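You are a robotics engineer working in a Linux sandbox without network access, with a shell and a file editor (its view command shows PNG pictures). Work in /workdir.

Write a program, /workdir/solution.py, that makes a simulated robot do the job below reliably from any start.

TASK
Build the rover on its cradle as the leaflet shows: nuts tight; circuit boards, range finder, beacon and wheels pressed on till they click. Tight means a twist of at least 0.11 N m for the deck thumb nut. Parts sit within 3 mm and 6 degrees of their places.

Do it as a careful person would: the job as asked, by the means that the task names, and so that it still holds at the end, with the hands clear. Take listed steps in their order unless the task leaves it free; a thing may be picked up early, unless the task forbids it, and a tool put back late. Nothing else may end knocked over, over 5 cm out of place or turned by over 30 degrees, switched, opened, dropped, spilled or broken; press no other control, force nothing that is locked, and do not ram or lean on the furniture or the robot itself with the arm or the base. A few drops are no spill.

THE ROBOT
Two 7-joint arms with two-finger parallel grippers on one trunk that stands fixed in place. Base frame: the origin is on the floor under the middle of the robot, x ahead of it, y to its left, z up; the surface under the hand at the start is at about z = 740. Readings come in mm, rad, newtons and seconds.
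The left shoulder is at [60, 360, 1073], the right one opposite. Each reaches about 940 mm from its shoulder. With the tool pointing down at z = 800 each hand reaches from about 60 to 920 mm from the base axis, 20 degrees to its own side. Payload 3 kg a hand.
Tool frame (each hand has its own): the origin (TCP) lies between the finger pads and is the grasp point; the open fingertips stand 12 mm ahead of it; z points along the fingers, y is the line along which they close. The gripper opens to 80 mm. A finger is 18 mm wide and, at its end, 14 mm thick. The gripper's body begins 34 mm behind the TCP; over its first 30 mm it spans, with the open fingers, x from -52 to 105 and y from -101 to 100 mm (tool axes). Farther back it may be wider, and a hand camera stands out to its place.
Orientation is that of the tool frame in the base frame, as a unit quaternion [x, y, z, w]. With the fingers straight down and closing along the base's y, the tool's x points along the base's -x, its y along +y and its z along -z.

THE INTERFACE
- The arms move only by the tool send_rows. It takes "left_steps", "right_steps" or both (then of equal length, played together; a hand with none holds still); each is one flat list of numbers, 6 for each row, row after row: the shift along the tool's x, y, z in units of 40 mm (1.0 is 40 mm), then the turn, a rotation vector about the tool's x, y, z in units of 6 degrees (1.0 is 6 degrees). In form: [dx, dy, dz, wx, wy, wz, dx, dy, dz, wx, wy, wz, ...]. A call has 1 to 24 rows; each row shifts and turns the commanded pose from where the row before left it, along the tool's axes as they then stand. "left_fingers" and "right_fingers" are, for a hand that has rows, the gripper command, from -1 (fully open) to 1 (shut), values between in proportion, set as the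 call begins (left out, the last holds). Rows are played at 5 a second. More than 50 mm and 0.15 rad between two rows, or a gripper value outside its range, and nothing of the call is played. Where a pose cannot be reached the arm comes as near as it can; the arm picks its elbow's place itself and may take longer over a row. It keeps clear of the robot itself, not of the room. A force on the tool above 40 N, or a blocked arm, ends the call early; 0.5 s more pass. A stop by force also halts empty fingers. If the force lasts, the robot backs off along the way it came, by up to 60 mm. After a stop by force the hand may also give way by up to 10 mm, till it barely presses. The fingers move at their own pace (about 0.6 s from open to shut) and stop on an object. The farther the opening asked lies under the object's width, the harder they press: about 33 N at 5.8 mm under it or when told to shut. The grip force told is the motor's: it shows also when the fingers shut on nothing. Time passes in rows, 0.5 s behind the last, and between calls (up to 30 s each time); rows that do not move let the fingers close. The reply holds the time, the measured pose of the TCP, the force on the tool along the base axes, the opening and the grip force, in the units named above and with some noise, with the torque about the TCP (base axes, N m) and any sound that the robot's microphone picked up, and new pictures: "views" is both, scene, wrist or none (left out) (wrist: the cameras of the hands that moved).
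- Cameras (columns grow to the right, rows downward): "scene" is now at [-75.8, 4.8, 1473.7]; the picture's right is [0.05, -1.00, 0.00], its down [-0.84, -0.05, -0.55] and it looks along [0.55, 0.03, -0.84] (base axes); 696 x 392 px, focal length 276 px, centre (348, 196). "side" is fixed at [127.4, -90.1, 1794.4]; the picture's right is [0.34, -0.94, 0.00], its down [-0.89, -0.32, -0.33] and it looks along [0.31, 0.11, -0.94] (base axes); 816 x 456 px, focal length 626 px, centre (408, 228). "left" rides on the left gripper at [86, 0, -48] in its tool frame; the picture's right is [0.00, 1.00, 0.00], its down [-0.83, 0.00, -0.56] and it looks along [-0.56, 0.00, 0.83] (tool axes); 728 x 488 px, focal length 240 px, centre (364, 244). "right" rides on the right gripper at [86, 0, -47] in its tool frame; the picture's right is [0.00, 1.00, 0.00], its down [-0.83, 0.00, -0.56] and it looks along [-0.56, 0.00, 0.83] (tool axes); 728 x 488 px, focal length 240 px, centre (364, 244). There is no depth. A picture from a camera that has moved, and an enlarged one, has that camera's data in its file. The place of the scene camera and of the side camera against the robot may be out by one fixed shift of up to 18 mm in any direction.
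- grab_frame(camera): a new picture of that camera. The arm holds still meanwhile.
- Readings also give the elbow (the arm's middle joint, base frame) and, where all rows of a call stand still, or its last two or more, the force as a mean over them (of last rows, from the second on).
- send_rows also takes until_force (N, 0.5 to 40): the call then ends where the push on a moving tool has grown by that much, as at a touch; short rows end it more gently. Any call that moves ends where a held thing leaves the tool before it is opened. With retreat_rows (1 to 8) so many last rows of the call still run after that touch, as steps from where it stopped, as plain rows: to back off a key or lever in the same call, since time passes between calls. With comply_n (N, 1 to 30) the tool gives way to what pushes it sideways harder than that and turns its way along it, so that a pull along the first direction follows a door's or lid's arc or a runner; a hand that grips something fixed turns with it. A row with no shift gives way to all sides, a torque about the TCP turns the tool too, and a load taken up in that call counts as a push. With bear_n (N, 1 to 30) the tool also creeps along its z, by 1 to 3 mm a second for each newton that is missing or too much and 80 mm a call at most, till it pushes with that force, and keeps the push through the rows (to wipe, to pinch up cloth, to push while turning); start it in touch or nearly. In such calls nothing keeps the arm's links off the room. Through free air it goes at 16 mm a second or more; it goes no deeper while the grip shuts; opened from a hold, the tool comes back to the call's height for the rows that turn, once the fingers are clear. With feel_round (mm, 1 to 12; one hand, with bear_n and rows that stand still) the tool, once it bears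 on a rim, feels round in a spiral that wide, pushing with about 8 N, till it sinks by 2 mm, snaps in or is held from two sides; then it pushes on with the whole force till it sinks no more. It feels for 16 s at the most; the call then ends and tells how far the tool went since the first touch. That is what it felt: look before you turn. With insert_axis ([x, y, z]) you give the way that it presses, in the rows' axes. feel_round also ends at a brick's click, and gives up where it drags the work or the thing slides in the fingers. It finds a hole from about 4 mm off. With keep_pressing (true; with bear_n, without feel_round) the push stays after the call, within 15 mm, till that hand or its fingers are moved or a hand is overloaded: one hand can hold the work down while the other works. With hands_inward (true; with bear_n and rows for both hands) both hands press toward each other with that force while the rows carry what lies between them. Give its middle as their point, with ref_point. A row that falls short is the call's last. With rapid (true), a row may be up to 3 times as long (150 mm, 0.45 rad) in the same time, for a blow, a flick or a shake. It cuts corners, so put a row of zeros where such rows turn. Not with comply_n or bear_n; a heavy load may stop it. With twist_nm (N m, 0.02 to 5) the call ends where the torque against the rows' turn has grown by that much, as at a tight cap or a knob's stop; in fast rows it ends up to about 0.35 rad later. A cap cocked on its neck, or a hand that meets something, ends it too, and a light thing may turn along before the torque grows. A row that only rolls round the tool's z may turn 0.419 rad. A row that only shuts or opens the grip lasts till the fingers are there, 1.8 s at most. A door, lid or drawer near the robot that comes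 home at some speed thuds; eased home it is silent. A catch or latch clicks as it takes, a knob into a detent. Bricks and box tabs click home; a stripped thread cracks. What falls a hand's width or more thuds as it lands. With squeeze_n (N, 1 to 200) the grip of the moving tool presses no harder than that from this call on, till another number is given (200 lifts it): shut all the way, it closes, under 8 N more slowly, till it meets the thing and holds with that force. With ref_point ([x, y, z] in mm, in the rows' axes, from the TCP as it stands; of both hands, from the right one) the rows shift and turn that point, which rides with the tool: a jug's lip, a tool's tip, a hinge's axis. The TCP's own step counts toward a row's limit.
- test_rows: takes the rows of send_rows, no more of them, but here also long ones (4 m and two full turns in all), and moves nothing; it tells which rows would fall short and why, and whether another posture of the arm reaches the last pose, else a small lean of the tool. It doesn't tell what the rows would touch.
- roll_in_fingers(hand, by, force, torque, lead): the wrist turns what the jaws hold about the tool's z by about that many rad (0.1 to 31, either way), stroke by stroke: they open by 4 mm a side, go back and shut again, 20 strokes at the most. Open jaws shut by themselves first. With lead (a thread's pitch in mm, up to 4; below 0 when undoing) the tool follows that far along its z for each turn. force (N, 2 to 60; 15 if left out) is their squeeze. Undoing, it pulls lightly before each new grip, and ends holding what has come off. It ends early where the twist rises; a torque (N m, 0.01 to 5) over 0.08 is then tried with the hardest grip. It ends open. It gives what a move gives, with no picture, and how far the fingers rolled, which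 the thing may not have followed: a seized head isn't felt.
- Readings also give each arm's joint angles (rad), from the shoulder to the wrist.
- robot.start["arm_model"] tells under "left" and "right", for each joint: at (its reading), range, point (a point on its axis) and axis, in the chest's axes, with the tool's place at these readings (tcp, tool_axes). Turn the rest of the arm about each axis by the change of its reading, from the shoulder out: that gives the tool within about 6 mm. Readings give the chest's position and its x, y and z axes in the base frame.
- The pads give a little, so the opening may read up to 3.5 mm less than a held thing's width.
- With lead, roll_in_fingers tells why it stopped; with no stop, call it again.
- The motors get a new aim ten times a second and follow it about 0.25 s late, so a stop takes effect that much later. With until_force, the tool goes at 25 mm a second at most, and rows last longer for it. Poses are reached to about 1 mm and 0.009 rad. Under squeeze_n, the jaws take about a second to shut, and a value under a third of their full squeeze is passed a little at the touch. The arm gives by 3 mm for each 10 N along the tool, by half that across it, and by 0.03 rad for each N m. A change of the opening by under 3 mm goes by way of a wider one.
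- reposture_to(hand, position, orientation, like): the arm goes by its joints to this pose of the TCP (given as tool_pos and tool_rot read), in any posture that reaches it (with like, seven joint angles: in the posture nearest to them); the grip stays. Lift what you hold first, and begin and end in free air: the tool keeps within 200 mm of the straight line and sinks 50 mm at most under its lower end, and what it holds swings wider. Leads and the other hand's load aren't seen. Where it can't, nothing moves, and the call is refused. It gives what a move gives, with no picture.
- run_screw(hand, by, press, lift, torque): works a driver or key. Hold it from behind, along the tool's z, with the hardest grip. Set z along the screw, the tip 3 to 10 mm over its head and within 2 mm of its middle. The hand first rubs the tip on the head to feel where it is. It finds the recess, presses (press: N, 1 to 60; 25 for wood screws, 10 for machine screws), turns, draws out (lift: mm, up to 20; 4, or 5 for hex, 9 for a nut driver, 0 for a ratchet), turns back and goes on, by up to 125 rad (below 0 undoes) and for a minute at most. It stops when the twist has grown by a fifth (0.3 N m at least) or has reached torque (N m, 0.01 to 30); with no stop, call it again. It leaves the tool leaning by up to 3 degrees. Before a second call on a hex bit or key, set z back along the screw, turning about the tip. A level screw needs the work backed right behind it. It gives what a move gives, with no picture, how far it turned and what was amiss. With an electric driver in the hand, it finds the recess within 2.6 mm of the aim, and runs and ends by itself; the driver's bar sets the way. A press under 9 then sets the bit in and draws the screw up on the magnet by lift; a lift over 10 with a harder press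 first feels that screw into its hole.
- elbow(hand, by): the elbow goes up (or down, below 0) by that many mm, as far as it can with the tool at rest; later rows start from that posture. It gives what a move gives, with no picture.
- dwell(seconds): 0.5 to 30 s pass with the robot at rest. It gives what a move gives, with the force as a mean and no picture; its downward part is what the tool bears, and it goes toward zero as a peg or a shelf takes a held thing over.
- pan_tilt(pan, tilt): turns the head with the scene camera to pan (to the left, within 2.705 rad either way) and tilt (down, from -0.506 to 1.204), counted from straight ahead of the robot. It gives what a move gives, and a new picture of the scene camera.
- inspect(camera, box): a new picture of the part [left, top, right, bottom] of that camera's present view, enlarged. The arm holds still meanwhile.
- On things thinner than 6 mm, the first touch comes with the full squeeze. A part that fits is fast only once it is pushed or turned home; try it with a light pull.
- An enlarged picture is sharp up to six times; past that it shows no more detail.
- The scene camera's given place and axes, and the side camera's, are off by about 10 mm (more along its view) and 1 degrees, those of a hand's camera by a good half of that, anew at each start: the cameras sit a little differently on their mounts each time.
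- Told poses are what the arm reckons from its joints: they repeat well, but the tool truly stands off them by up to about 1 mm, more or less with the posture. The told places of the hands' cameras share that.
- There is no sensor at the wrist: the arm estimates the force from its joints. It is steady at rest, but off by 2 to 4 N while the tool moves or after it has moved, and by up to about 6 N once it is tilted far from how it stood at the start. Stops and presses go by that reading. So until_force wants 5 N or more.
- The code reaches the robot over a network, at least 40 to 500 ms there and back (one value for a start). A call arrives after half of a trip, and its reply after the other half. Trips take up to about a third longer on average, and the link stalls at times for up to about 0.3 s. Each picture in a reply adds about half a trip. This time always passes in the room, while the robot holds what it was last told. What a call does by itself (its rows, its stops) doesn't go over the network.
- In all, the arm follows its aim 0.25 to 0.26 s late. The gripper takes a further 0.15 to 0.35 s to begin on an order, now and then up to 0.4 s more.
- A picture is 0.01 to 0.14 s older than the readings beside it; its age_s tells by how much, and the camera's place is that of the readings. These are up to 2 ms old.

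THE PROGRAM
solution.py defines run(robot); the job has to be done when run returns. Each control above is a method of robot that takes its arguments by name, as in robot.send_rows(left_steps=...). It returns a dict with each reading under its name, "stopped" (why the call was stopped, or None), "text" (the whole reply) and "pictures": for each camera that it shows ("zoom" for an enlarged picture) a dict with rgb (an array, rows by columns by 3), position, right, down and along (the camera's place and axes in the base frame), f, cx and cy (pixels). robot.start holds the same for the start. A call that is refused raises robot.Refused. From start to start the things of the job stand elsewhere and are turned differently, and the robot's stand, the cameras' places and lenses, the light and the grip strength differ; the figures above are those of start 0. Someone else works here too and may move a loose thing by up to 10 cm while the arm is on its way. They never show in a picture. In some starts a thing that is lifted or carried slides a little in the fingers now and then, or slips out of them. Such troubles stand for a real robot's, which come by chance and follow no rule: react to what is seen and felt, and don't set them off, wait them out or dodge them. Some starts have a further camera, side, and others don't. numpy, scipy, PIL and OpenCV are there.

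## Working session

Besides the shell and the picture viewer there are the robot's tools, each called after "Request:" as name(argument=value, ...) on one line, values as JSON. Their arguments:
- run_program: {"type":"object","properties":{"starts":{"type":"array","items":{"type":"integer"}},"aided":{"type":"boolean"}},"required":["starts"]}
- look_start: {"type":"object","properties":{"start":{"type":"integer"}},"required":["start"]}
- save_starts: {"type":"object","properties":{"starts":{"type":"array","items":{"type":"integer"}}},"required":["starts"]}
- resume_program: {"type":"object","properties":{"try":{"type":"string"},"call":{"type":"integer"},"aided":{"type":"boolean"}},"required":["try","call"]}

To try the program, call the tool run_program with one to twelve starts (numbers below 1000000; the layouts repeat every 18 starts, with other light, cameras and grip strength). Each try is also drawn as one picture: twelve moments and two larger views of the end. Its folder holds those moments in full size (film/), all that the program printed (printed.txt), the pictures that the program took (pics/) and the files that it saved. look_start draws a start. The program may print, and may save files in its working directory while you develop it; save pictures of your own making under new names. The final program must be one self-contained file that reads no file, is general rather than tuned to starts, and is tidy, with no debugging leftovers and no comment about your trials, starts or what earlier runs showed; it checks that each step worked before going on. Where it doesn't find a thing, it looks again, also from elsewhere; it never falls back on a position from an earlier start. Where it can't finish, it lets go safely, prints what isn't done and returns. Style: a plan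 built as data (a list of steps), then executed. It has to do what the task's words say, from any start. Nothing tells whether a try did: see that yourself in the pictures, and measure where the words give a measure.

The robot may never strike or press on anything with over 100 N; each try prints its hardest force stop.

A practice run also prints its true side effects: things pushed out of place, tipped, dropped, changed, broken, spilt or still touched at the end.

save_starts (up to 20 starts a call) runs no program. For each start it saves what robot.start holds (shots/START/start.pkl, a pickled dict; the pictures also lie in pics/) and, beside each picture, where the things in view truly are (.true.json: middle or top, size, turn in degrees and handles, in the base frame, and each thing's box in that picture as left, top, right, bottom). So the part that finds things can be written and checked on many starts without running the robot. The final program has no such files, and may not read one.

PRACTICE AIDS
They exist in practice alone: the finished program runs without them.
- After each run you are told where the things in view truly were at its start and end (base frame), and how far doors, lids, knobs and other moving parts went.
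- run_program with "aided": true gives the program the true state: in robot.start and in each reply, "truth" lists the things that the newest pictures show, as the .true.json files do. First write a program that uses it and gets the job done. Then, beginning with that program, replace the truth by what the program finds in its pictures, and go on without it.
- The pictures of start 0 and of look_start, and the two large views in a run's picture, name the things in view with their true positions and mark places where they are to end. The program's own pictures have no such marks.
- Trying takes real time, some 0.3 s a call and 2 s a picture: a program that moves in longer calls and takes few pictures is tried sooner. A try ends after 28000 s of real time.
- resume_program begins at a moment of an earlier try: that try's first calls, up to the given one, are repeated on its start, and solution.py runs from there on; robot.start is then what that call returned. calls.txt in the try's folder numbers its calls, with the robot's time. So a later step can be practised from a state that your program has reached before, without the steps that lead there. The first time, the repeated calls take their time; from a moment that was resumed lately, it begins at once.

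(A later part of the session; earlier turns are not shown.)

```bash
cd /workdir; cat src/c_parts.py src/f_plan.py; cat dev/exp_roll.py
```

```text
# ----------------------------------------------------------------------------
# The kit and the hand. Parts are drawn as they stand in the finished rover:
# x to its rear, z up, the origin in the middle of the underside.
# ----------------------------------------------------------------------------

SIDES = (1, -1)
POSTS = [(76, 40), (76, -40), (-76, 40), (-76, -40)]


def pocket(x, y, height):
    """The four chamfered walls of a pocket on the chassis."""
    (x0, x1), (y0, y1) = sorted(x), sorted(y)

    def ring(inset):
        return np.array([(x0 + inset, y0 + inset), (x1 - inset, y0 + inset),
                         (x1 - inset, y1 - inset), (x0 + inset, y1 - inset)])

    return [loft("black", [([ring(0)[k - 1], ring(0)[k], ring(wall)[k], ring(wall)[k - 1]], z)
                           for wall, z in ((3, 0), (3, height - 2.5), (1.9, height))], 2) for k in range(4)]


def can(material, x, radius, half_width):
    """A length of the motor's round body with its two flats."""
    arc = np.linspace(-1, 1, 7) * np.arcsin(half_width / radius)
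    outline = radius * np.array([(np.cos(t), np.sin(t)) for t in np.r_[arc + np.pi / 2, arc - np.pi / 2]])
    return loft(material, [(outline, end) for end in x], 0)


CHASSIS = Shape(
    [block("black", (-88, 88), (-53, 53), (-3.6, 0), radius=6.5)]
    + pocket((-59.5, -14.5), (-38.5, 38.5), 6)
    + [wall for s in SIDES for wall in pocket((-5.5, 66.5), (27 * s, 53 * s), 7)]
    + [rod("metal", post, [(0, 2.4), (28.7, 2.4), (31, 1.5)], sides=12) for post in POSTS])

BATTERY = Shape([
    block("blue", (-19, 19), (-35, 35), (0, 19), radius=4, bevel=2),
    block("white", (-13, 13), (-28, 28), (18.9, 19.05))])

MOTOR = Shape([
    block("yellow", (-4.5, 32), (-9.5, 9.5), (-11, 11), radius=1, bevel=0.9),
    can("yellow", (-12.5, -4), 11, 7.85), can("metal", (-27.6, -12.5), 10.5, 7.5), can("black", (-31.6, -27.6), 10.5, 7.5),
    rod("white", (0, 20.5), [(9.5, 3.5), (15.5, 3.5)], axis=1, sides=16),
    rod("white", (0, 20.5), [(15.5, 2.7), (22.7, 2.7), (23.5, 2)], axis=1, sides=16)])

SPACER = Shape([
    rod("white", (0, 0), [(-11, 6), (11, 6)]),
    rod("hole", (0, 0), [(-11.03, 3.5), (11.03, 3.5)], sides=16)])

DECK = Shape(
    [block("orange", (-88, 88), (-53, 53), (0, 3), radius=6.3),
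     block("black", (-24, 24), (-18, 18), (3, 13)),
     rod("black", (66, 0), [(3, 8), (11, 8)]),
     block("black", (-74, -58), (-8, 8), (3, 11))]
    + [rod("hole", post, [(2.9, 2.75), (3.02, 2.75)], sides=12) for post in POSTS])

NUT = Shape([
    rod("black", (0, 0), [(0, 6), (3, 6)]),
    rod("black", (0, 0), [(3, 9), (4, 9.7), (11, 9.7), (12, 9)]),
    rod("hole", (0, 0), [(-0.03, 2.8), (12.03, 2.8)], sides=16)])

CONTROLLER = Shape(
    [block("metal", (-35, 35), (-28, 28), (0, 7.6)),
     block("blue", (-34.2, 34.2), (-27, 27), (7.6, 9.3)),
     block("metal", (19.1, 35), (3.1, 14.8), (9.3, 16.7)),
     block("black", (21.5, 34.5), (-15.1, -7), (9.3, 16.8)),
     block("black", (-14, 9.8), (-8, 0), (9.3, 10.8))]
    + [block("black", (-25.9, 17.8), (22.2 * s, 26.6 * s), (9.3, 17.7)) for s in SIDES])

SHIELD = Shape(
    [block("red", (-31, 31), (-27, 27), (6, 7.6)),
     block("green", (-29.7, -22.3), (-15.4, 15.4), (7.6, 16.8))]
    + [block("black", (-21, 21), (22.1 * s, 26.9 * s), (7.6, 16)) for s in SIDES]
    + [block("black", (-9.5, 9.5), (5.5 * s, 12.5 * s), (7.6, 9.2)) for s in SIDES])

FINDER = Shape(
    [block("blue", (-4, 4), (-4, 4), (0, 7)),
     block("blue", (-8, 8), (-10.8, 10.8), (7, 11)),
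     block("blue", (4, 8), (-24, 24), (11, 41), axis=0, radius=0.6, bevel=0.5),
     block("black", (1, 2.5), (-22.6, 22.6), (18.8, 39.3))]
    + [rod("metal", (13 * s, 29), [(-11, 8), (1, 8)], axis=0) for s in SIDES]
    + [rod("black", (13 * s, 29), [(-11.05, 6.3), (-10, 6.3)], axis=0, sides=16) for s in SIDES])

BEACON = Shape([
    rod("black", (0, 0), [(0, 3), (8.2, 3)], sides=12),
    rod("black", (0, 0), [(8.2, 11), (13.7, 11)]),
    rod("green", (0, 0), [(13.7, 9.7)] + [(25.6 + 9.6 * np.sin(t), 9.8 * np.cos(t)) for t in np.radians(range(0, 81, 16))])])

WHEEL = Shape([
    rod("black", (0, 0), [(-9, 28.3), (-7.8, 29.6), (7.8, 29.6), (9, 28.3)], sides=32),
    rod("yellow", (0, 0), [(-9.05, 23), (9.05, 23)], sides=32)])

TABLE_HEIGHT, CRADLE_HEIGHT = 740.0, 32.0
BOARD_TOP, MAT_TOP = -28.0, -36.0
TABLE = Shape([
    block("wood", (-200, 120), (-340, 340), (MAT_TOP, BOARD_TOP), radius=8),
    block("mat", (-225, 320), (-690, 640), (MAT_TOP - 2, MAT_TOP))])
FIXTURES = Shape(placed(shift(z=BOARD_TOP), (
    [block("wood", (-161, -143), (35, 54), (0, 12)), rod("wood", (-152, -45), [(0, 9), (12, 9)], sides=12)]
    + [rod("wood", (-145, y), [(0, 2), (8, 2)], sides=8) for y in (162, 208, 254, 300)]
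    + [block("wood", (x - 3, x + 3), (219, 305), (0, 10)) for x in (-40, 60)]
    + [block("wood", x, (53 * s, 57 * s), (0, 28)) for x in ((-35, -14), (4, 19)) for s in SIDES]
    + [block("wood", (-92, 92), (-42, 42), (0, 24.4))]
    + [block("wood", (42, 78), (150 * s + 9.5 * t, 150 * s + 13.5 * t), (0, 9.4)) for s in SIDES for t in SIDES]
    + [block("wood", (60 + 18 * t, 60 + 24 * t), (137 * s, 163 * s), (0, 5)) for s in SIDES for t in SIDES])))
LABEL = Shape([block("white", (-195.5, -179), (-330, -256), (BOARD_TOP - 2, BOARD_TOP - 1))])
CLOTHS = Shape([
    rod("shade", centre, [(MAT_TOP, radius), (MAT_TOP + 25, radius - 10), (MAT_TOP + 50, radius - 45)], sides=12)
    for centre, radius in (((140, 500), 108), ((340, 490), 115), ((180, -465), 88), ((155, -590), 100))])
ROOM = Shape([
    block("shade", (540, 640), (-850, 800), (MAT_TOP, 900)), block("shade", (-400, 640), (-850, -675), (MAT_TOP, 900)),
    block("shade", (-240, 640), (640, 800), (MAT_TOP, 200)), block("wood", (-240, 640), (-850, 800), (-80, MAT_TOP))])
LEAFLET = Shape([loft("shade", [([(-x, -210), (x, -210), (x, 210), (-x, 210)], z) for x, z in ((151, 0), (1, 263))], 2)])


def finger_solids():
    pad = [(-4.7, -8.7), (9.2, -8.7), (11.4, -7.7), (12.4, -5.5), (12.4, 5.5), (11.4, 7.7), (9.2, 8.7), (-4.7, 8.7)]

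    def section(half, y0, y1):
        return [(-half, y0), (half, y0), (half, y1), (-half, y1)]

    return [loft("black", [(pad, 0), (pad, 9.5)], 1),
            loft("metal", [(pad, 9.5), (pad, 14.4)], 1),
            loft("metal", [(section(10.5, 17.8, 25.3), -22.5), (section(8.7, 8.1, 15.8), -4.7)], 2),
            block("metal", (-10.5, 10.5), (11.6, 25.3), (-40, -22.5))]


FINGER = Shape(finger_solids())
PALM = Shape([loft("white", [([(-x, -103), (x, -103), (x, 103), (-x, 103)], z) for x, z in ((32, -112), (21, -36))], 2)])
HAND = Shape(
    PALM.solids
    + [block("black", (-52, -28), (-17, 17), (-84, -45)),
       block("black", (20, 80), (-6, 6), (-98, -68)),
       block("white", (-35, 75), (-100, 100), (-150, -108)),
       rod("white", (0, 0), [(-270, 55), (-112, 50)], sides=8)]
    + placed(shift(90, 0, -66) @ turn(Y, -34), [block("black", (-16, 16), (-16, 16), (-15, 15))]))
MOUNT = frame((85.7, 0, -47.5), Rotation.from_euler("xyz", (-34.2, 0, 90), degrees=True).as_matrix())


def finger_poses(opening):
    return [turn(Z, angle) @ shift(y=opening / 2) for angle in (0, 180)]


# ----------------------------------------------------------------------------
# Choosing grips and paths
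# ----------------------------------------------------------------------------


def leading_points(shape, fine, coarse, limit):
    """Points on a part of the hand: close together ahead of a limit along the tool, wider apart behind it."""
    ahead, behind = shape.skin(fine), shape.skin(coarse)
    return np.vstack([ahead[ahead[:, 2] > limit], behind[behind[:, 2] <= limit]])


FINGER_POINTS, HAND_POINTS = leading_points(FINGER, 2.5, 5, -2), leading_points(HAND, 9, 22, -85)
PAD = np.array([(x, z) for x in range(-8, 9) for z in np.arange(-4.5, 12) if abs(x) + z < 18.5])
PICK_SPARE, RELEASE_SPARE = 7.0, 5.0
LEANS = range(-100, 101, 5)


def finger_points(*openings):
    return np.vstack([moved(pose, FINGER_POINTS) for opening in openings for pose in finger_poses(min(opening, 80))])


def raised(tool, by):
    """The tool pose moved upward, as far as that is possible without pushing along the line on which the fingers close."""
    across = tool[..., :3, 1]
    higher = tool.copy()
    higher[..., :3, 3] += by * unit(Z - across * across[..., 2:])
    return higher


class Relief:
    """The heights on the bench, mm by mm, in layers that are widened by ever greater margins."""

    def __init__(self, scene, without=()):
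        self.corner, self.size = scene.bench[:2, 3] - (400, 800), np.array([1000, 1600])
        heights, self.layers, widened = np.zeros(self.size, np.float32), {}, 0
        for shape, pose in [(shape, scene.bench) for shape in (ROOM, TABLE, FIXTURES)] + scene.standing(without):
            self.paint(heights, shape, shift(*-self.corner) @ pose)
        for margin in (1, 2, 3, 4, 6, 13):
            heights = cv2.dilate(heights, cv2.getStructuringElement(cv2.MORPH_ELLIPSE, (2 * (margin - widened) + 1,) * 2))
            self.layers[margin], widened = heights, margin

    def paint(self, heights, shape, pose):
        normals = shape.normals @ pose[:3, :3].T
        planes = np.c_[normals, shape.offsets + normals @ pose[:3, 3]]
        for hull, (a, b) in zip(shape.hulls, shape.spans):
            points = moved(pose, hull)
            cells = points[:, :2].round().astype(np.int32)
            low, high = cells.min(0).clip(0, self.size - 1), cells.max(0).clip(0, self.size - 1) + 1
            x, y = np.ogrid[low[0]:high[0], low[1]:high[1]]
            top = np.full(high - low, points[:, 2].max(), np.float32)
            for nx, ny, nz, offset in planes[a:b][planes[a:b, 2] > 0.1]:
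                np.minimum(top, (offset - nx * x - ny * y) / nz, out=top)
            inside = cv2.fillConvexPoly(np.zeros(top.shape, np.uint8), cv2.convexHull((cells - low)[:, ::-1].copy()), 1)
            area = heights[low[0]:high[0], low[1]:high[1]]
            np.maximum(area, top * inside, out=area)

    def headroom(self, points, *margins):
        """For sets of points and each margin: how far the lowest stays above whatever comes that near sideways."""
        i, j = ((points[..., k] - self.corner[k] + 0.5).astype(np.int32).clip(0, self.size[k] - 1) for k in (0, 1))
        cells = i * self.size[1] + j
        return np.array([(points[..., 2] - self.layers[margin].take(cells)).min(-1) for margin in margins])

    def crowding(self, tools, openings):
        """How tightly the hand sits among things at each tool pose; infinite where it would touch."""
        close, *wider = self.headroom(carried(tools, finger_points(*openings)), 1, 2, 3, 4, 6)
        hand, easy, roomy = self.headroom(carried(tools, HAND_POINTS), 3, 6, 13)
        cost = 0.3 * (2 - close).clip(0) + np.dot([0.8, 0.5, 0.4, 0.3], np.less(wider, 0.6)) + 0.2 * (6 - easy).clip(0, 10) + 0.4 * (roomy < 10)
        return np.where((close > 0.6) & (hand > 2), cost, np.inf)

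    def clearance(self, arm, start, end, load):
        """The least headroom of the hand and its load at each stage of a move from joint angles to joint angles."""
        tools = arm.forward(np.linspace(start, end, 8 + int(25 * np.abs(end - start).max())))[0]
        tools[:, :3, 3] += (arm.pose - arm.forward(arm.joints[None])[0][0])[:3, 3]
        return self.headroom(carried(tools, np.vstack([HAND_POINTS[::2], finger_points(arm.opening)[::6], load])), 13)[0]


class Move:
    """A way to carry a part: the arm, the tool's pose on the part, and the part's pose and the joints at both ends."""

    def __init__(self, arm, grip, width, poses, joints):
        self.arm, self.grip, self.taken, self.width, self.direct = arm, grip, grip, width, False
        (self.start, self.goal), (self.start_joints, self.goal_joints) = poses, joints

    @property
    def part(self):
        return self.arm.pose @ inverse(self.grip)

    def gripping(self):
        return -5 < self.arm.opening - self.width < 2.5

    def close_on(self, pose):
        """Notes the grip on a part at this pose; the closing fingers centre the part and turn it square to themselves."""
        part, middle = inverse(self.arm.pose) @ pose, moved(self.grip, (0, 0, 8))
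        square = nudged(part, twist_between(part, inverse(self.grip)) * [0, 0, 0, 1, 0, 1])
        square[:3, 3] += moved(part, middle) * [1, 0, 1] - moved(square, middle)
        self.start, self.grip, self.taken = pose, inverse(square), inverse(square)


def slant(tools):
    """The cost of tool poses that do not point straight down."""
    lean, roll = np.degrees(np.arccos(-tools[..., 2, 2].clip(-1, 1))), np.abs(tools[..., 2, 1])
    return np.where((lean < 56) & (roll < 0.55), lean / 40 + lean.clip(0, 4) / 30 + 2 * roll, np.inf)


def grip_holds(shape, grip, width):
    """Whether both pads bear on a stretch of the part and reach well past where it is widest, while the hand stays off it."""
    def bearing(pad, sunk):
        return min((shape.distance(moved(grip, np.insert(pad, 1, side * (width / 2 - sunk), axis=1))) < 0).sum() for side in SIDES)

    hand = moved(grip, HAND_POINTS)
    hand = hand[np.linalg.norm(hand - shape.middle, axis=1) < shape.radius + 4]
    return (shape.distance(hand).min(initial=9) > 3 and shape.distance(moved(grip, finger_points(width + 1.6))).min() > 0
            and bearing(PAD, 1.5) >= 12 and bearing(PAD[PAD[:, 1] < 8.6], 0.35) > 0)


def stances(arms, relief, tools, widths, spare):
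    """For each arm: the cost of each tool pose (by grip and spin) and the joint angles there.

    An arm does not swing far across the trunk, and dislikes poses near those at which it has had trouble.
    """
    costs = slant(tools)
    costs[costs > costs.min(1, keepdims=True) + 0.6] = np.inf
    for cost, poses, width in zip(costs, tools, widths):
        some = np.isfinite(cost)
        cost[some] += relief.crowding(poses[some], (width, width + spare))
    for arm in arms:
        wrists = tools[..., :3, 3] - 200 * tools[..., :3, 2] - arm.pivots[0]
        some = np.isfinite(costs) & (np.linalg.norm(wrists, axis=-1) < 830)
        total, joints = np.full(costs.shape, np.inf), np.zeros(costs.shape + (7,))
        if some.any():
            joints[some], strain = arm.solve(tools[some])
            total[some] = costs[some] + strain + 0.5 * arm.solve(raised(tools[some], 60), joints[some])[1]
        total[joints[..., 0] > 1.05] = np.inf
        for bad in arm.shunned:
            apart, askew = ((tools - bad)[..., :3, 3] ** 2).sum(-1), ((tools - bad)[..., :3, :3] ** 2).sum((-1, -2))
            total += np.exp(-apart / 60 ** 2) * (0.7 + 1.3 * np.exp(-askew / 0.72))
        yield total + (-arm.side * tools[..., 1, 3] / 250).clip(0) ** 2, joints


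def easiest(arms, relief, tools, opening, dislike=0.0):
    """The arm, tool pose and joint angles that suit best among the tool poses, each of which may come with a cost."""
    costs, joints = (np.array(values)[:, :, 0] for values in zip(*stances(arms, relief, tools[:, None], [opening] * len(tools), 0)))
    if not np.isfinite(costs).any():
        raise OutOfReach("a place is out of reach")
    i, j = np.unravel_index((costs + dislike).argmin(), costs.shape)
    return arms[i], tools[j], joints[i, j]


def choose_move(arms, relief, kind, starts, goals, leans, dislike=0.0):
    """The easiest way to bring a part from one of the start poses to one of the goal poses, or None."""
    extra, grips, widths = map(np.array, zip(*[
        (0.08 * abs(depth - depths[0]) + 0.15 * (width != kind.holds[0][1]), hold @ flip @ turn(Y, 180 + lean) @ shift(z=-depth), width)
        for hold, width, depths in kind.holds for flip, lean, depth in itertools.product((UPRIGHT, HALF_TURN), leans, depths)]))
    takes, leaves = starts @ grips[:, None], goals @ grips[:, None]
    least = extra + slant(takes).min(1) + slant(leaves).min(1)
    order, best, move = list(np.argsort(least)), np.inf, None
    while order and least[order[0]] + 0.8 < best:
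        batch, order = [g for g in order[:8] if least[g] < np.inf and grip_holds(kind.shape, grips[g], widths[g])], order[8:]
        for arm, (taking, first) in zip(arms, stances(arms, relief, takes[batch], widths[batch], PICK_SPARE)):
            taking += extra[batch, None] + 0.4 * np.abs(first - arm.joints).max(-1).clip(0, 1)
            hopeful = taking.min(1) < best
            chosen, taking, first = np.array(batch, int)[hopeful], taking[hopeful], first[hopeful]
            (leaving, last), = stances([arm], relief, leaves[chosen], widths[chosen], RELEASE_SPARE)
            total = taking[..., None] + (leaving + dislike)[:, None] + 0.08 * np.abs(first[:, :, None, 6] - last[:, None, :, 6])
            if total.min(initial=np.inf) < best:
                g, i, j = np.unravel_index(total.argmin(), total.shape)
                best = total[g, i, j]
                move = Move(arm, grips[chosen[g]], widths[chosen[g]], (starts[i], goals[j]), (first[g, i], last[g, j]))
    return move


def free_spots(relief, scene, thing, arm, away):
    """Empty places on the board, so far away from the thing, each with a cost for tall neighbours and an awkward reach."""
    spots = moved(scene.bench, np.insert(lattice(np.arange(-180, 101, 10), np.arange(-320, 321, 10)), 2, BOARD_TOP, axis=2))
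    spots = spots[(scene.past_board(spots) < -thing.shape.radius - 10) & (np.linalg.norm(spots - thing.centre, axis=2) > away)]
    cells = tuple((spots[:, :2] - relief.corner).astype(int).T)
    room, elbow_room = (cv2.distanceTransform((relief.layers[1] < spots[0, 2] + height).astype(np.uint8), cv2.DIST_L2, 5)[cells]
                        for height in (1, 27))
    ahead, aside = (spots - arm.pivots[0]).T[:2]
    costs = (((np.hypot(ahead, aside) - 520) / 200) ** 2 + 15 * (np.arctan2(-arm.side * aside, ahead) - 0.8).clip(0)
             + (130 - elbow_room).clip(0) / 40 + (thing.shape.radius + 40 - room).clip(0) / 20)
    chosen = []
    for i in np.argsort(costs):
        if room[i] > thing.shape.radius + 15 and all(np.linalg.norm(spots[i] - spots[j]) > 90 for j in chosen):
            chosen.append(i)
    return spots[chosen[:8]], costs[chosen[:8]]
arm = b.arms[1]; log('start', arm.joints, arm.pose[:3, 3], robot.start['clock'])
station = CFG['station']
for by, torque, dz, q7 in CFG['rolls']:
    arm.jaws(31)
    for _ in range(3):
        back = np.clip(q7 - arm.joints[6], -2.4, 2.4)
        yaw = np.arctan2(-arm.pose[0, 1], arm.pose[1, 1]) - back
        arm.glide(pointing_down(np.add(station, (0, 0, dz)), np.degrees(yaw)), until_force=8)
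        if abs(back) < 2.4: break
    r = b.link.call('roll_in_fingers', hand='right', by=by, force=CFG.get('force', 20), torque=torque, lead=0.8 * np.sign(by))
    if 'nothing' in (r['stopped'] or ''): break
arm.jaws(31); arm.glide(raised(arm.pose, 60)); b.look(arm)
```

```bash
cd /workdir; cat src/a_geom.py src/b_view.py
```

```text
import contextlib
import itertools

import cv2
import numpy as np
from scipy.spatial.transform import Rotation

cv2.setNumThreads(1)

# ----------------------------------------------------------------------------
# Frames and solids (mm and degrees; a pose is a 4 x 4 matrix)
# ----------------------------------------------------------------------------

X, Y, Z = np.eye(3)
inverse = np.linalg.inv
MATERIALS = ["wood", "mat", "black", "yellow", "orange", "red", "green", "blue", "white", "shade", "metal", "hole"]
MAT, WHITE, SHADE, METAL = (MATERIALS.index(name) for name in ("mat", "white", "shade", "metal"))


def frame(place=(0, 0, 0), axes=np.eye(3)):
    pose = np.eye(4)
    pose[:3, :3], pose[:3, 3] = axes, place
    return pose


def shift(x=0.0, y=0.0, z=0.0):
    return frame((x, y, z))


def turn(axis, degrees):
    return frame(axes=Rotation.from_rotvec(np.radians(degrees) * np.asarray(axis, float)).as_matrix())


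def moved(pose, points):
    return np.asarray(points) @ pose[:3, :3].T + pose[:3, 3]


def carried(poses, points):
    """The points as each of many poses moves them."""
    return points @ poses[:, :3, :3].transpose(0, 2, 1) + poses[:, None, :3, 3]


def nudged(pose, twist):
    """The pose shifted by twist[:3] and turned about its own origin by twist[3:] (rad)."""
    return frame(pose[:3, 3] + twist[:3], Rotation.from_rotvec(twist[3:]).as_matrix() @ pose[:3, :3])


def twist_between(a, b):
    return np.r_[b[:3, 3] - a[:3, 3], Rotation.from_matrix(b[:3, :3] @ a[:3, :3].T).as_rotvec()]


def gap(a, b):
    """Distance and angle between two poses."""
    twist = twist_between(a, b)
    return np.linalg.norm(twist[:3]), np.degrees(np.linalg.norm(twist[3:]))


def tilt(pose):
    """How far the pose's z axis leans from the vertical, up or down."""
    return np.degrees(np.arccos(np.minimum(np.abs(pose[..., 2, 2]), 1)))


def unit(v):
    return v / np.maximum(np.linalg.norm(v, axis=-1, keepdims=True), 1e-9)


def lattice(xs, ys):
    return np.stack(np.meshgrid(xs, ys), -1)


def loft(material, rings, axis):
    """A convex solid through rings given as (outline, height along the axis)."""
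    points = np.array([np.c_[outline, np.full(len(outline), height)] for outline, height in rings], float)
    return material, np.roll(points, axis + 1, axis=2)


def block(material, x, y, z, axis=2, radius=0.0, bevel=0.0):
    """A box between the given limits, rounded about one axis and bevelled at that axis's ends."""
    (a0, a1), (b0, b1), (low, high) = np.roll([sorted(x), sorted(y), sorted(z)], -axis - 1, axis=0)

    def outline(inset):
        r = max(radius - inset, 0.05) if radius else 0
        k = inset + r
        corners = [(a1 - k, b1 - k), (a0 + k, b1 - k), (a0 + k, b0 + k), (a1 - k, b0 + k)]
        steps = np.linspace(0, 90, 5 if radius > 2.5 else 2) if radius else [0]
        return [(a + r * np.cos(t), b + r * np.sin(t))
                for i, (a, b) in enumerate(corners) for t in np.radians(90 * i + np.array(steps))]

    levels = [(bevel, low), (0, low + bevel), (0, high - bevel), (bevel, high)] if bevel else [(0, low), (0, high)]
    return loft(material, [(outline(inset), height) for inset, height in levels], axis)


def rod(material, centre, profile, axis=2, sides=24):
    """A turned solid; the profile lists (height, radius) with rising height."""
    t = np.arange(sides) * 2 * np.pi / sides
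    circle = np.c_[np.cos(t), np.sin(t)]
    return loft(material, [(np.add(centre, r * circle), height) for height, r in profile], axis)


def placed(pose, solids):
    return [(material, moved(pose, rings)) for material, rings in solids]


class Shape:
    """A union of convex solids, with what is needed to cast rays at it and to find its edges."""

    def __init__(self, solids):
        self.solids = solids
        normals, offsets, materials, ends, faces, self.first = [], [], [], [], [], []
        for material, rings in solids:
            m, n, _ = rings.shape
            ahead = np.roll(rings, -1, axis=1)
            sides = unit(np.cross(ahead[:-1] - rings[:-1], rings[1:] - rings[:-1])).reshape(-1, 3)
            up = unit(np.cross(rings[0], ahead[0]).sum(0))
            normal = np.vstack([sides, -up, up])
            base = len(materials)
            self.first.append(base)
            normals.append(normal)
            offsets.append((rings.reshape(-1, 3) @ normal.T).max(0))
            materials += [MATERIALS.index(material)] * len(normal)
            band = base + np.arange((m - 1) * n).reshape(m - 1, n)
            stack = np.vstack([np.full(n, base + len(sides)), band, np.full(n, base + len(sides) + 1)])
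            ends += [np.stack([rings, ahead], 2).reshape(-1, 2, 3), np.stack([rings[:-1], rings[1:]], 2).reshape(-1, 2, 3)]
            faces += [np.stack([stack[:-1], stack[1:]], 2).reshape(-1, 2),
                      np.stack([np.roll(band, 1, axis=1), band], 2).reshape(-1, 2)]
        self.normals, self.offsets = np.vstack(normals), np.concatenate(offsets)
        self.materials, self.ends, self.faces = np.array(materials), np.vstack(ends), np.vstack(faces)
        self.sharp = (self.normals[self.faces[:, 0]] * self.normals[self.faces[:, 1]]).sum(1) < 0.85
        self.spans = list(zip(self.first, self.first[1:] + [len(materials)]))
        self.hulls = [rings.reshape(-1, 3) for _, rings in solids]
        self.corners = np.vstack(self.hulls)
        self.low, self.high = self.corners.min(0), self.corners.max(0)
        self.middle, self.radius = (self.low + self.high) / 2, np.linalg.norm(self.high - self.low) / 2
        self.centres = np.array([hull.mean(0) for hull in self.hulls])
        self.radii = np.array([np.linalg.norm(hull - hull.mean(0), axis=1).max() for hull in self.hulls])

    def cast(self, origin, rays):
        """For unit rays from one origin: the distance to the first face hit, and that face (-1: none)."""
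        depth, face = np.full(len(rays), np.inf), np.full(len(rays), -1)
        toward = self.centres - origin
        passing = (toward @ rays.T).clip(0) ** 2 >= ((toward ** 2).sum(1) - self.radii ** 2)[:, None]
        for solid in np.flatnonzero(passing.any(1)):
            (a, b), near = self.spans[solid], np.flatnonzero(passing[solid])
            slope = rays[near] @ self.normals[a:b].T
            slope[np.abs(slope) < 1e-9] = 1e-9
            t = (self.offsets[a:b] - self.normals[a:b] @ origin) / slope
            enter = np.where(slope < 0, t, -np.inf)
            which = enter.argmax(1)
            enter = enter[np.arange(len(near)), which]
            hit = (enter > 0) & (enter < np.where(slope > 0, t, np.inf).min(1)) & (enter < depth[near])
            depth[near[hit]], face[near[hit]] = enter[hit], a + which[hit]
        return depth, face

    def looks(self, faces, pose):
        """The material that each face shows (-1: no face). White counts as shade unless it faces up."""
        material = np.where(faces >= 0, self.materials[faces], -1)
        return np.where((material == WHITE) & (self.normals[faces] @ pose[2, :3] < 0.5), SHADE, material)

    def distance(self, points):
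        """Roughly how far each point lies outside the shape (below zero: inside)."""
        return np.maximum.reduceat(points @ self.normals.T - self.offsets, self.first, axis=1).min(1)

    def skin(self, spacing):
        """Points spread over the surface, edges and corners included."""
        found = []
        for _, rings in self.solids:
            middles = rings.mean(1, keepdims=True) + np.zeros_like(rings)
            mesh = np.concatenate([middles[:1], rings, middles[-1:]])
            mesh = np.concatenate([mesh, mesh[:, :1]], 1)
            for axis in (0, 1):
                lengths = np.linalg.norm(np.diff(mesh, axis=axis), axis=2).max(1 - axis)
                at = np.concatenate([i + np.arange(0, 1, spacing / max(d, spacing)) for i, d in enumerate(lengths)])
                at = np.r_[at, len(lengths)]
                mesh = np.apply_along_axis(lambda line: np.interp(at, np.arange(len(line)), line), axis, mesh)
            found.append(mesh.reshape(-1, 3))
        points = np.vstack(found)
        points = points[np.argsort(-np.linalg.norm(points - self.middle, axis=1))]
        return points[np.unique(np.round(points / spacing * 1.3), axis=0, return_index=True)[1]]

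    def outline(self, eye, spacing):
        """Points along the silhouettes and creases as seen from the eye, with the edges' directions."""
        front = (self.normals @ eye > self.offsets)[self.faces]
        ends = self.ends[(front[:, 0] != front[:, 1]) | (front[:, 0] & self.sharp)]
        step = ends[:, 1] - ends[:, 0]
        length = np.linalg.norm(np.cross(step, unit(ends[:, 0] - eye)), axis=1) + 1e-9
        total = np.cumsum(length)
        at = np.arange(spacing / 2, total[-1], max(spacing, total[-1] / 1500))
        i = np.searchsorted(total, at)
        return ends[i, 1] - step[i] * ((total[i] - at) / length[i])[:, None], unit(step[i])


# ----------------------------------------------------------------------------
# Pictures and the fitting of shapes to them
# ----------------------------------------------------------------------------

# For each material: the scatter of its hue, and its colours from shade to glare. Wood and mat lead with their usual one.
PALETTE = {
    "wood": (0.025, [(145, 115, 74), (205, 166, 110), (105, 82, 50), (72, 55, 33), (60, 41, 20), (42, 31, 17)]),
    "mat": (0.018, [(55, 72, 80), (84, 106, 116), (38, 50, 55), (24, 32, 35)]),
    "black": (0.035, [(11, 12, 11), (16, 13, 9), (29, 23, 14), (31, 29, 26), (41, 35, 27), (56, 53, 49)]),
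    "yellow": (0.056, [(68, 45, 7), (73, 51, 16), (83, 54, 4), (154, 112, 15), (165, 122, 31), (172, 134, 50)]),
    "orange": (0.04, [(152, 61, 12), (149, 63, 20), (157, 70, 31), (149, 72, 40), (155, 83, 57), (167, 105, 81), (88, 36, 10)]),
    "red": (0.048, [(71, 22, 16), (103, 22, 16), (97, 26, 20), (114, 44, 38), (114, 59, 53), (134, 95, 86)]),
    "green": (0.06, [(42, 69, 25), (53, 67, 28), (40, 85, 33), (39, 100, 38), (81, 114, 65)]),
    "blue": (0.05, [(22, 35, 49), (38, 43, 51), (18, 52, 75), (27, 52, 71), (36, 67, 106), (56, 79, 111), (75, 90, 109)]),
    "white": (0.03, [(160, 152, 131), (164, 161, 152), (225, 216, 192)]),
    "shade": (0.024, [(62, 60, 53), (84, 68, 46), (99, 84, 62), (101, 92, 76)]),
    "metal": (0.05, [(45, 42, 36), (81, 80, 74), (106, 84, 55), (125, 112, 87), (203, 196, 177)])}
TO_HUES = np.array([[1 / 3, 1, 0], [1 / 3, -1, -1], [1 / 3, 0, 1]], np.float32)


def tone(rgb):
    return np.log(np.asarray(rgb, np.float32) + 20)


def sample(image, pixels):
    maps = np.asarray(pixels, np.float32).reshape(len(pixels), -1, 2)
    values = cv2.remap(image, maps, None, cv2.INTER_LINEAR, borderMode=cv2.BORDER_REPLICATE)
    return values.reshape(np.shape(pixels)[:-1] + image.shape[2:])


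class View:
    """One picture of a hand's camera."""

    def __init__(self, picture, tool, mount, opening):
        self.tool, self.camera, self.opening = tool, tool @ mount, opening
        self.hand = [(PALM, tool)] + [(FINGER, tool @ pose) for pose in finger_poses(opening)]
        self.hiders, self.table = self.hand, None
        self.f, self.centre = picture["f"], np.array([picture["cx"], picture["cy"]]) - 0.5
        self.rgb, self.size = picture["rgb"], np.array(picture["rgb"].shape[1::-1])
        self.tones = cv2.GaussianBlur(tone(self.rgb), (0, 0), 0.9)
        self.grain = 1.5 * np.median(np.abs(np.diff(self.tones[::7], axis=1))) + 0.002

    def project(self, points):
        local = moved(inverse(self.camera), points)
        return self.centre + self.f * local[..., :2] / np.maximum(local[..., 2:], 1.0)

    def rays(self, pixels):
        flat = (np.asarray(pixels, float) - self.centre) / self.f
        return unit(np.concatenate([flat, np.ones_like(flat[..., :1])], -1)) @ self.camera[:3, :3].T

    def at_height(self, pixels, z):
        rays, eye = self.rays(pixels), self.camera[:3, 3]
        return eye + rays * (z - eye[2]) / np.minimum(rays[..., 2:], -0.02)

    def inside(self, pixels, margin=0):
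        return ((pixels >= margin) & (pixels <= self.size - 1 - margin)).all(-1)

    def pixel_size(self, points):
        return moved(inverse(self.camera), points)[..., 2].clip(50).mean() / self.f

    def cast(self, shape, pose, pixels):
        return shape.cast(moved(inverse(pose), self.camera[:3, 3]), self.rays(pixels) @ pose[:3, :3])

    def free_depth(self, pixels):
        """How far each pixel's ray goes before something other than the sought thing stops it."""
        eye, rays, depth = self.camera[:3, 3], self.rays(pixels), np.full(len(pixels), np.inf)
        for shape, pose in self.hiders:
            toward = moved(pose, shape.middle) - eye
            if (rays @ toward).max(initial=0) ** 2 >= toward @ toward - shape.radius ** 2:
                depth = np.minimum(depth, shape.cast(moved(inverse(pose), eye), rays @ pose[:3, :3])[0])
        return depth

    def covered(self):
        """The pixels that the hand and the known things take up."""
        mask = np.zeros(self.size[::-1], np.uint8)
        for shape, pose in self.hiders:
            for hull in shape.hulls:
                pixels = self.project(moved(pose, hull)).clip(-9000, 9000).astype(np.int32)
                if (moved(inverse(self.camera) @ pose, hull)[:, 2] > 1).any():
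                    cv2.fillConvexPoly(mask, cv2.convexHull(pixels), 1)
        return cv2.dilate(mask, np.ones((5, 5), np.uint8))

    def sort_colours(self, ground, light):
        """Judges the light by the wood and mat among the ground points, then rates each colour in the picture."""
        pixels = self.project(ground)
        pixels = pixels[self.inside(pixels)][:30000]
        usual = tone([PALETTE[name][1][0] for name in ("wood", "mat")])
        lights = (sample(self.tones, pixels)[:, None] - usual).reshape(-1, 3) if len(pixels) else np.zeros((0, 3))
        for tolerance in (0.15, 0.08, 0.05):
            alike = lights[np.linalg.norm((lights - light) @ TO_HUES[:, 1:], axis=1) < tolerance]
            if len(alike) > 0.05 * len(pixels):
                light = np.median(alike @ TO_HUES, axis=0) @ np.linalg.inv(TO_HUES)
        levels = ((cv2.GaussianBlur(self.tones, (0, 0), 0.8) - tone(0)) / 0.025).astype(np.int32)
        codes = (levels[..., 0] << 14) + (levels[..., 1] << 7) + levels[..., 2]
        present = np.bincount(codes.ravel()) > 0
        self.codes = (np.cumsum(present, dtype=np.int32) - 1)[codes]
        hues = ((((np.flatnonzero(present)[:, None] >> [14, 7, 0]) & 127) + 0.5) * 0.025 + tone(0)) @ TO_HUES
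        density = []
        for scatter, colours in PALETTE.values():
            scatter = np.hypot(scatter, 0.015 + self.grain)
            apart = (hues[:, None] - np.minimum(tone(colours) + light, tone(255)) @ TO_HUES) / [0.22, scatter, scatter]
            density.append((1 + (apart ** 2).sum(2).min(1) / 8) ** -5.5 * (0.04 / scatter) ** 2)
        density = np.array(density)
        rivalry = np.where(np.arange(len(density)) <= MAT, 2.0, 0.3)[:, None] * density
        rivals = np.array([np.delete(rivalry, [i, METAL], 0).max(0) for i in range(len(density))])
        self.table = np.vstack([density / (density + rivals + 0.002), np.full(len(hues), 0.5)]).T.astype(np.float32)
        self.table[:, SHADE] = self.table[:, [WHITE, SHADE]].max(1)
        self.table[:, METAL] = 0.6 * (density[METAL] / (density[METAL] + 0.01)) * (1 - 0.5 * self.table[:, :2].max(1))
        return light

    def likeness(self, pixels, material=slice(None)):
        """From 0 to 1: how much the pixels look like a material, or like each."""
        x, y = np.moveaxis(np.round(pixels).clip(0, self.size - 1).astype(int), -1, 0)
        return self.table[self.codes[y, x], material]


def doubt(across, up, tilt, yaw, axes=np.eye(3)):
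    """The covariance of a pose that is known to within so many mm and degrees; across and tilt may be pairs."""
    spread = np.kron(np.eye(2), axes) * np.r_[np.ones(2) * across, up, np.radians(np.r_[np.ones(2) * tilt, yaw])]
    return spread @ spread.T


class Edges:
    """The visible edge points of a shape in a view, each with the picture's edges found beside it."""

    def __init__(self, view, shape, pose, reach):
        self.view = view
        eye = view.camera[:3, 3]
        scale = view.pixel_size(moved(pose, shape.corners))
        points, along = shape.outline(moved(inverse(pose), eye), 4 * scale)
        world = moved(pose, points)
        pixels = view.project(world)
        world, along, pixels = (values[view.inside(pixels, 3)] for values in (world, along, pixels))
        across = unit(view.project(world + 0.1 * along @ pose[:3, :3].T) - pixels)[:, ::-1] * [1, -1]
        distance = np.linalg.norm(world - eye, axis=1)
        (depth_a, face_a), (depth_b, face_b) = (view.cast(shape, pose, pixels + s * across) for s in (-0.8, 0.8))
        kinds = shape.looks(np.c_[face_a, face_b], pose)
        creased = (shape.normals[face_a] * shape.normals[face_b]).sum(1) < 0.9
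        keep = np.maximum(depth_a, depth_b) > distance - 0.4 - 3 * scale
        keep &= np.where((kinds < 0).any(1), (kinds >= 0).any(1), creased | (shape.materials[face_a] != shape.materials[face_b]))
        for s in (-1, 1):
            keep[keep] = view.free_depth(pixels[keep] + s * across[keep] * (2 + 0.3 / scale)) > distance[keep] - 1.5
        self.points, self.across, self.kinds, self.count = world[keep], across[keep], kinds[keep], keep.sum()
        if self.count:
            local = moved(inverse(view.camera), self.points)
            self.scale = local[:, 2:] / view.f
            direction = np.c_[self.across, -(self.across * local[:, :2]).sum(1) / local[:, 2]] @ view.camera[:3, :3].T
            self.slopes = np.c_[direction, np.cross(self.points - pose[:3, 3], direction)]
            self.noise = (0.05 + 0.5 * scale) ** 2 * (1 + self.count / 60)
            self.bias = doubt(0.1, 0.1, 0.1, 0.1)
            self.bias[:3, :3] += np.outer(pose[:3, 3] - eye, pose[:3, 3] - eye) * (0.15 / shape.radius) ** 2
            self.search(pixels[keep], max(reach / scale, 4.0))

    def search(self, pixels, reach):
        """Keeps the four likeliest edges on the line across each point."""
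        view, across = self.view, self.across
        steps = np.arange(-np.ceil(reach) - 2, np.ceil(reach) + 3)
        line = pixels[:, None] + steps[:, None] * across[:, None]
        aside = (across[:, ::-1] * [1, -1])[:, None]
        tones = sum(sample(view.tones, line + k * aside) for k in (-2, 0, 2)) / 3
        slope = np.linalg.norm(tones[:, 2:] - tones[:, :-2], axis=2) / 2
        before, here, after = slope[:, :-2], slope[:, 1:-1], slope[:, 2:]
        peak = (here > before) & (here >= after)
        offsets = steps[2:-2] + np.where(peak, 0.5 * (after - before) / np.maximum(2 * here - before - after, 1e-6), 0)
        strength = (here - 1.5 * view.grain).clip(0)
        strength = peak * strength / (strength + 0.03) * view.inside(line[:, 2:-2], 2)
        strength *= np.minimum(1, 1.5 * here / cv2.dilate(here, np.ones((1, 9), np.uint8)).clip(1e-6))
        if view.table is not None:
            strength *= self.colour_support(line[:, 2:-2])
        best = np.argsort(-strength * np.exp(-0.5 * (offsets / reach) ** 2), axis=1)[:, :4]
        self.strength = np.take_along_axis(strength, best, 1)
        self.offsets = np.take_along_axis(offsets, best, 1) * self.scale

    def colour_support(self, line):
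        """How well the colours on both sides of each place on the lines suit the expected materials."""
        support = np.ones(line.shape[:2])
        for side, sign in enumerate((-1, 1)):
            own, other = self.kinds[:, [side]], self.kinds[:, [1 - side]]
            pixels = line + sign * 3 * self.across[:, None]
            support *= np.where(own >= 0, np.minimum(1, 0.25 + 1.5 * self.view.likeness(pixels, own)),
                                1 - 0.6 * self.view.likeness(pixels, other) * (other < METAL))
        return support

    def match(self, twists, spread):
        """For each twist of the pose and each point: the miss in mm that is left, and how well it is borne out."""
        miss = self.offsets - (twists @ self.slopes.T)[..., None]
        share = self.strength * np.exp(-0.5 * (miss / np.maximum(spread, 0.9 * self.scale)) ** 2)
        total = share.sum(2)
        return (share * miss).sum(2) / (total + 1e-9), total / (total + 0.25)


def fit(sights, pose, covariance, reach, expected=None):
    """Draws the pose to where the shapes' edges are in the views; sights lists (view, shape).

    Each stage halves the reach, and follows several first guesses side by side.
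    Gives the pose and the share of the edges that the pictures bear out.
    """
    expected, prior, support = pose if expected is None else expected, inverse(covariance), 0.0
    around = np.radians(range(0, 360, 45))
    guesses = np.zeros((len(around) + 1, 6))
    guesses[1:, :3] = np.c_[np.cos(around), np.sin(around)] @ sights[-1][0].camera[:3, :2].T
    for span in reach / 2 ** np.arange(np.ceil(np.log2(max(reach / 0.6, 1))) + 1):
        seen = [edges for edges in (Edges(view, shape, pose, span) for view, shape in sights) if edges.count > 5]
        if not seen:
            break
        twists, home = 0.6 * span * guesses, twist_between(pose, expected)
        for spread in span * np.array([0.5, 0.4, 0.3, 0.25, 0.2, 0.2]):
            information, pull = prior, ((home - twists) @ prior)[..., None]
            for edges in seen:
                miss, weight = edges.match(twists, spread)
                weighted = edges.slopes.T * weight[:, None] / edges.noise
                sure = weighted @ edges.slopes
                damping = inverse(np.eye(6) + sure @ edges.bias)
                information, pull = information + damping @ sure, pull + damping @ (weighted @ miss[..., None])
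            twists = twists + np.linalg.solve(information, pull)[..., 0]
        supports = np.hstack([edges.match(twists, max(0.15 * span, 0.12))[1] for edges in seen]).mean(1)
        supports -= 0.01 * np.log1p(((twists - home) @ prior * (twists - home)).sum(1))
        pose, support = nudged(pose, twists[supports.argmax()]), supports.max()
    return pose, support


def best_fit(sights, pose, covariance, reach, expected=None):
    """The best of several fits that set out from all round the pose."""
    expected = pose if expected is None else expected
    steps = np.vstack([np.zeros(3), np.eye(3), -np.eye(3)]) @ sights[-1][0].tool[:3, :3].T
    return max((fit(sights, shift(*0.8 * reach * step) @ pose, covariance, reach, expected) for step in steps),
               key=lambda result: result[1])


def belied(view, shape, pose):
    """Whether the view should show the shape at this pose, and does not."""
    edges = Edges(view, shape, pose, 1.0)
    return edges.count > 40 and edges.match(np.zeros((1, 6)), 0.3)[1].mean() < 0.25


def calibrate(views):
    """The camera's true mount, from pictures of the fingers at different openings with the arm at rest."""
    grid = np.arange(-18, 19, 2.0)
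    offsets = np.array(list(itertools.product(grid, grid, grid)))
    pad = Shape(FINGER.solids[:1]).skin(4.0)
    greys, score = [cv2.GaussianBlur(view.tones.mean(2), (0, 0), 2) for view in views], 0
    for view, grey in zip(views, greys):
        view.hiders, view.camera = [], inverse(view.tool) @ view.camera
        points = np.vstack([moved(pose, pad) for pose in finger_poses(view.opening)])
        darker = np.max(greys, axis=0) - grey
        score = score + sample(darker.clip(0, 0.5) - grey, view.project(points + offsets[:, None])).mean(1)
    sights = [(view, Shape([solid for pose in finger_poses(view.opening) for solid in placed(pose, FINGER.solids)]))
              for view in views]
    pose, support = fit(sights, shift(*offsets[score.argmax()]), doubt(8, 8, 1.5, 1.5), 4.0)
    return inverse(pose) @ views[0].camera, support
```

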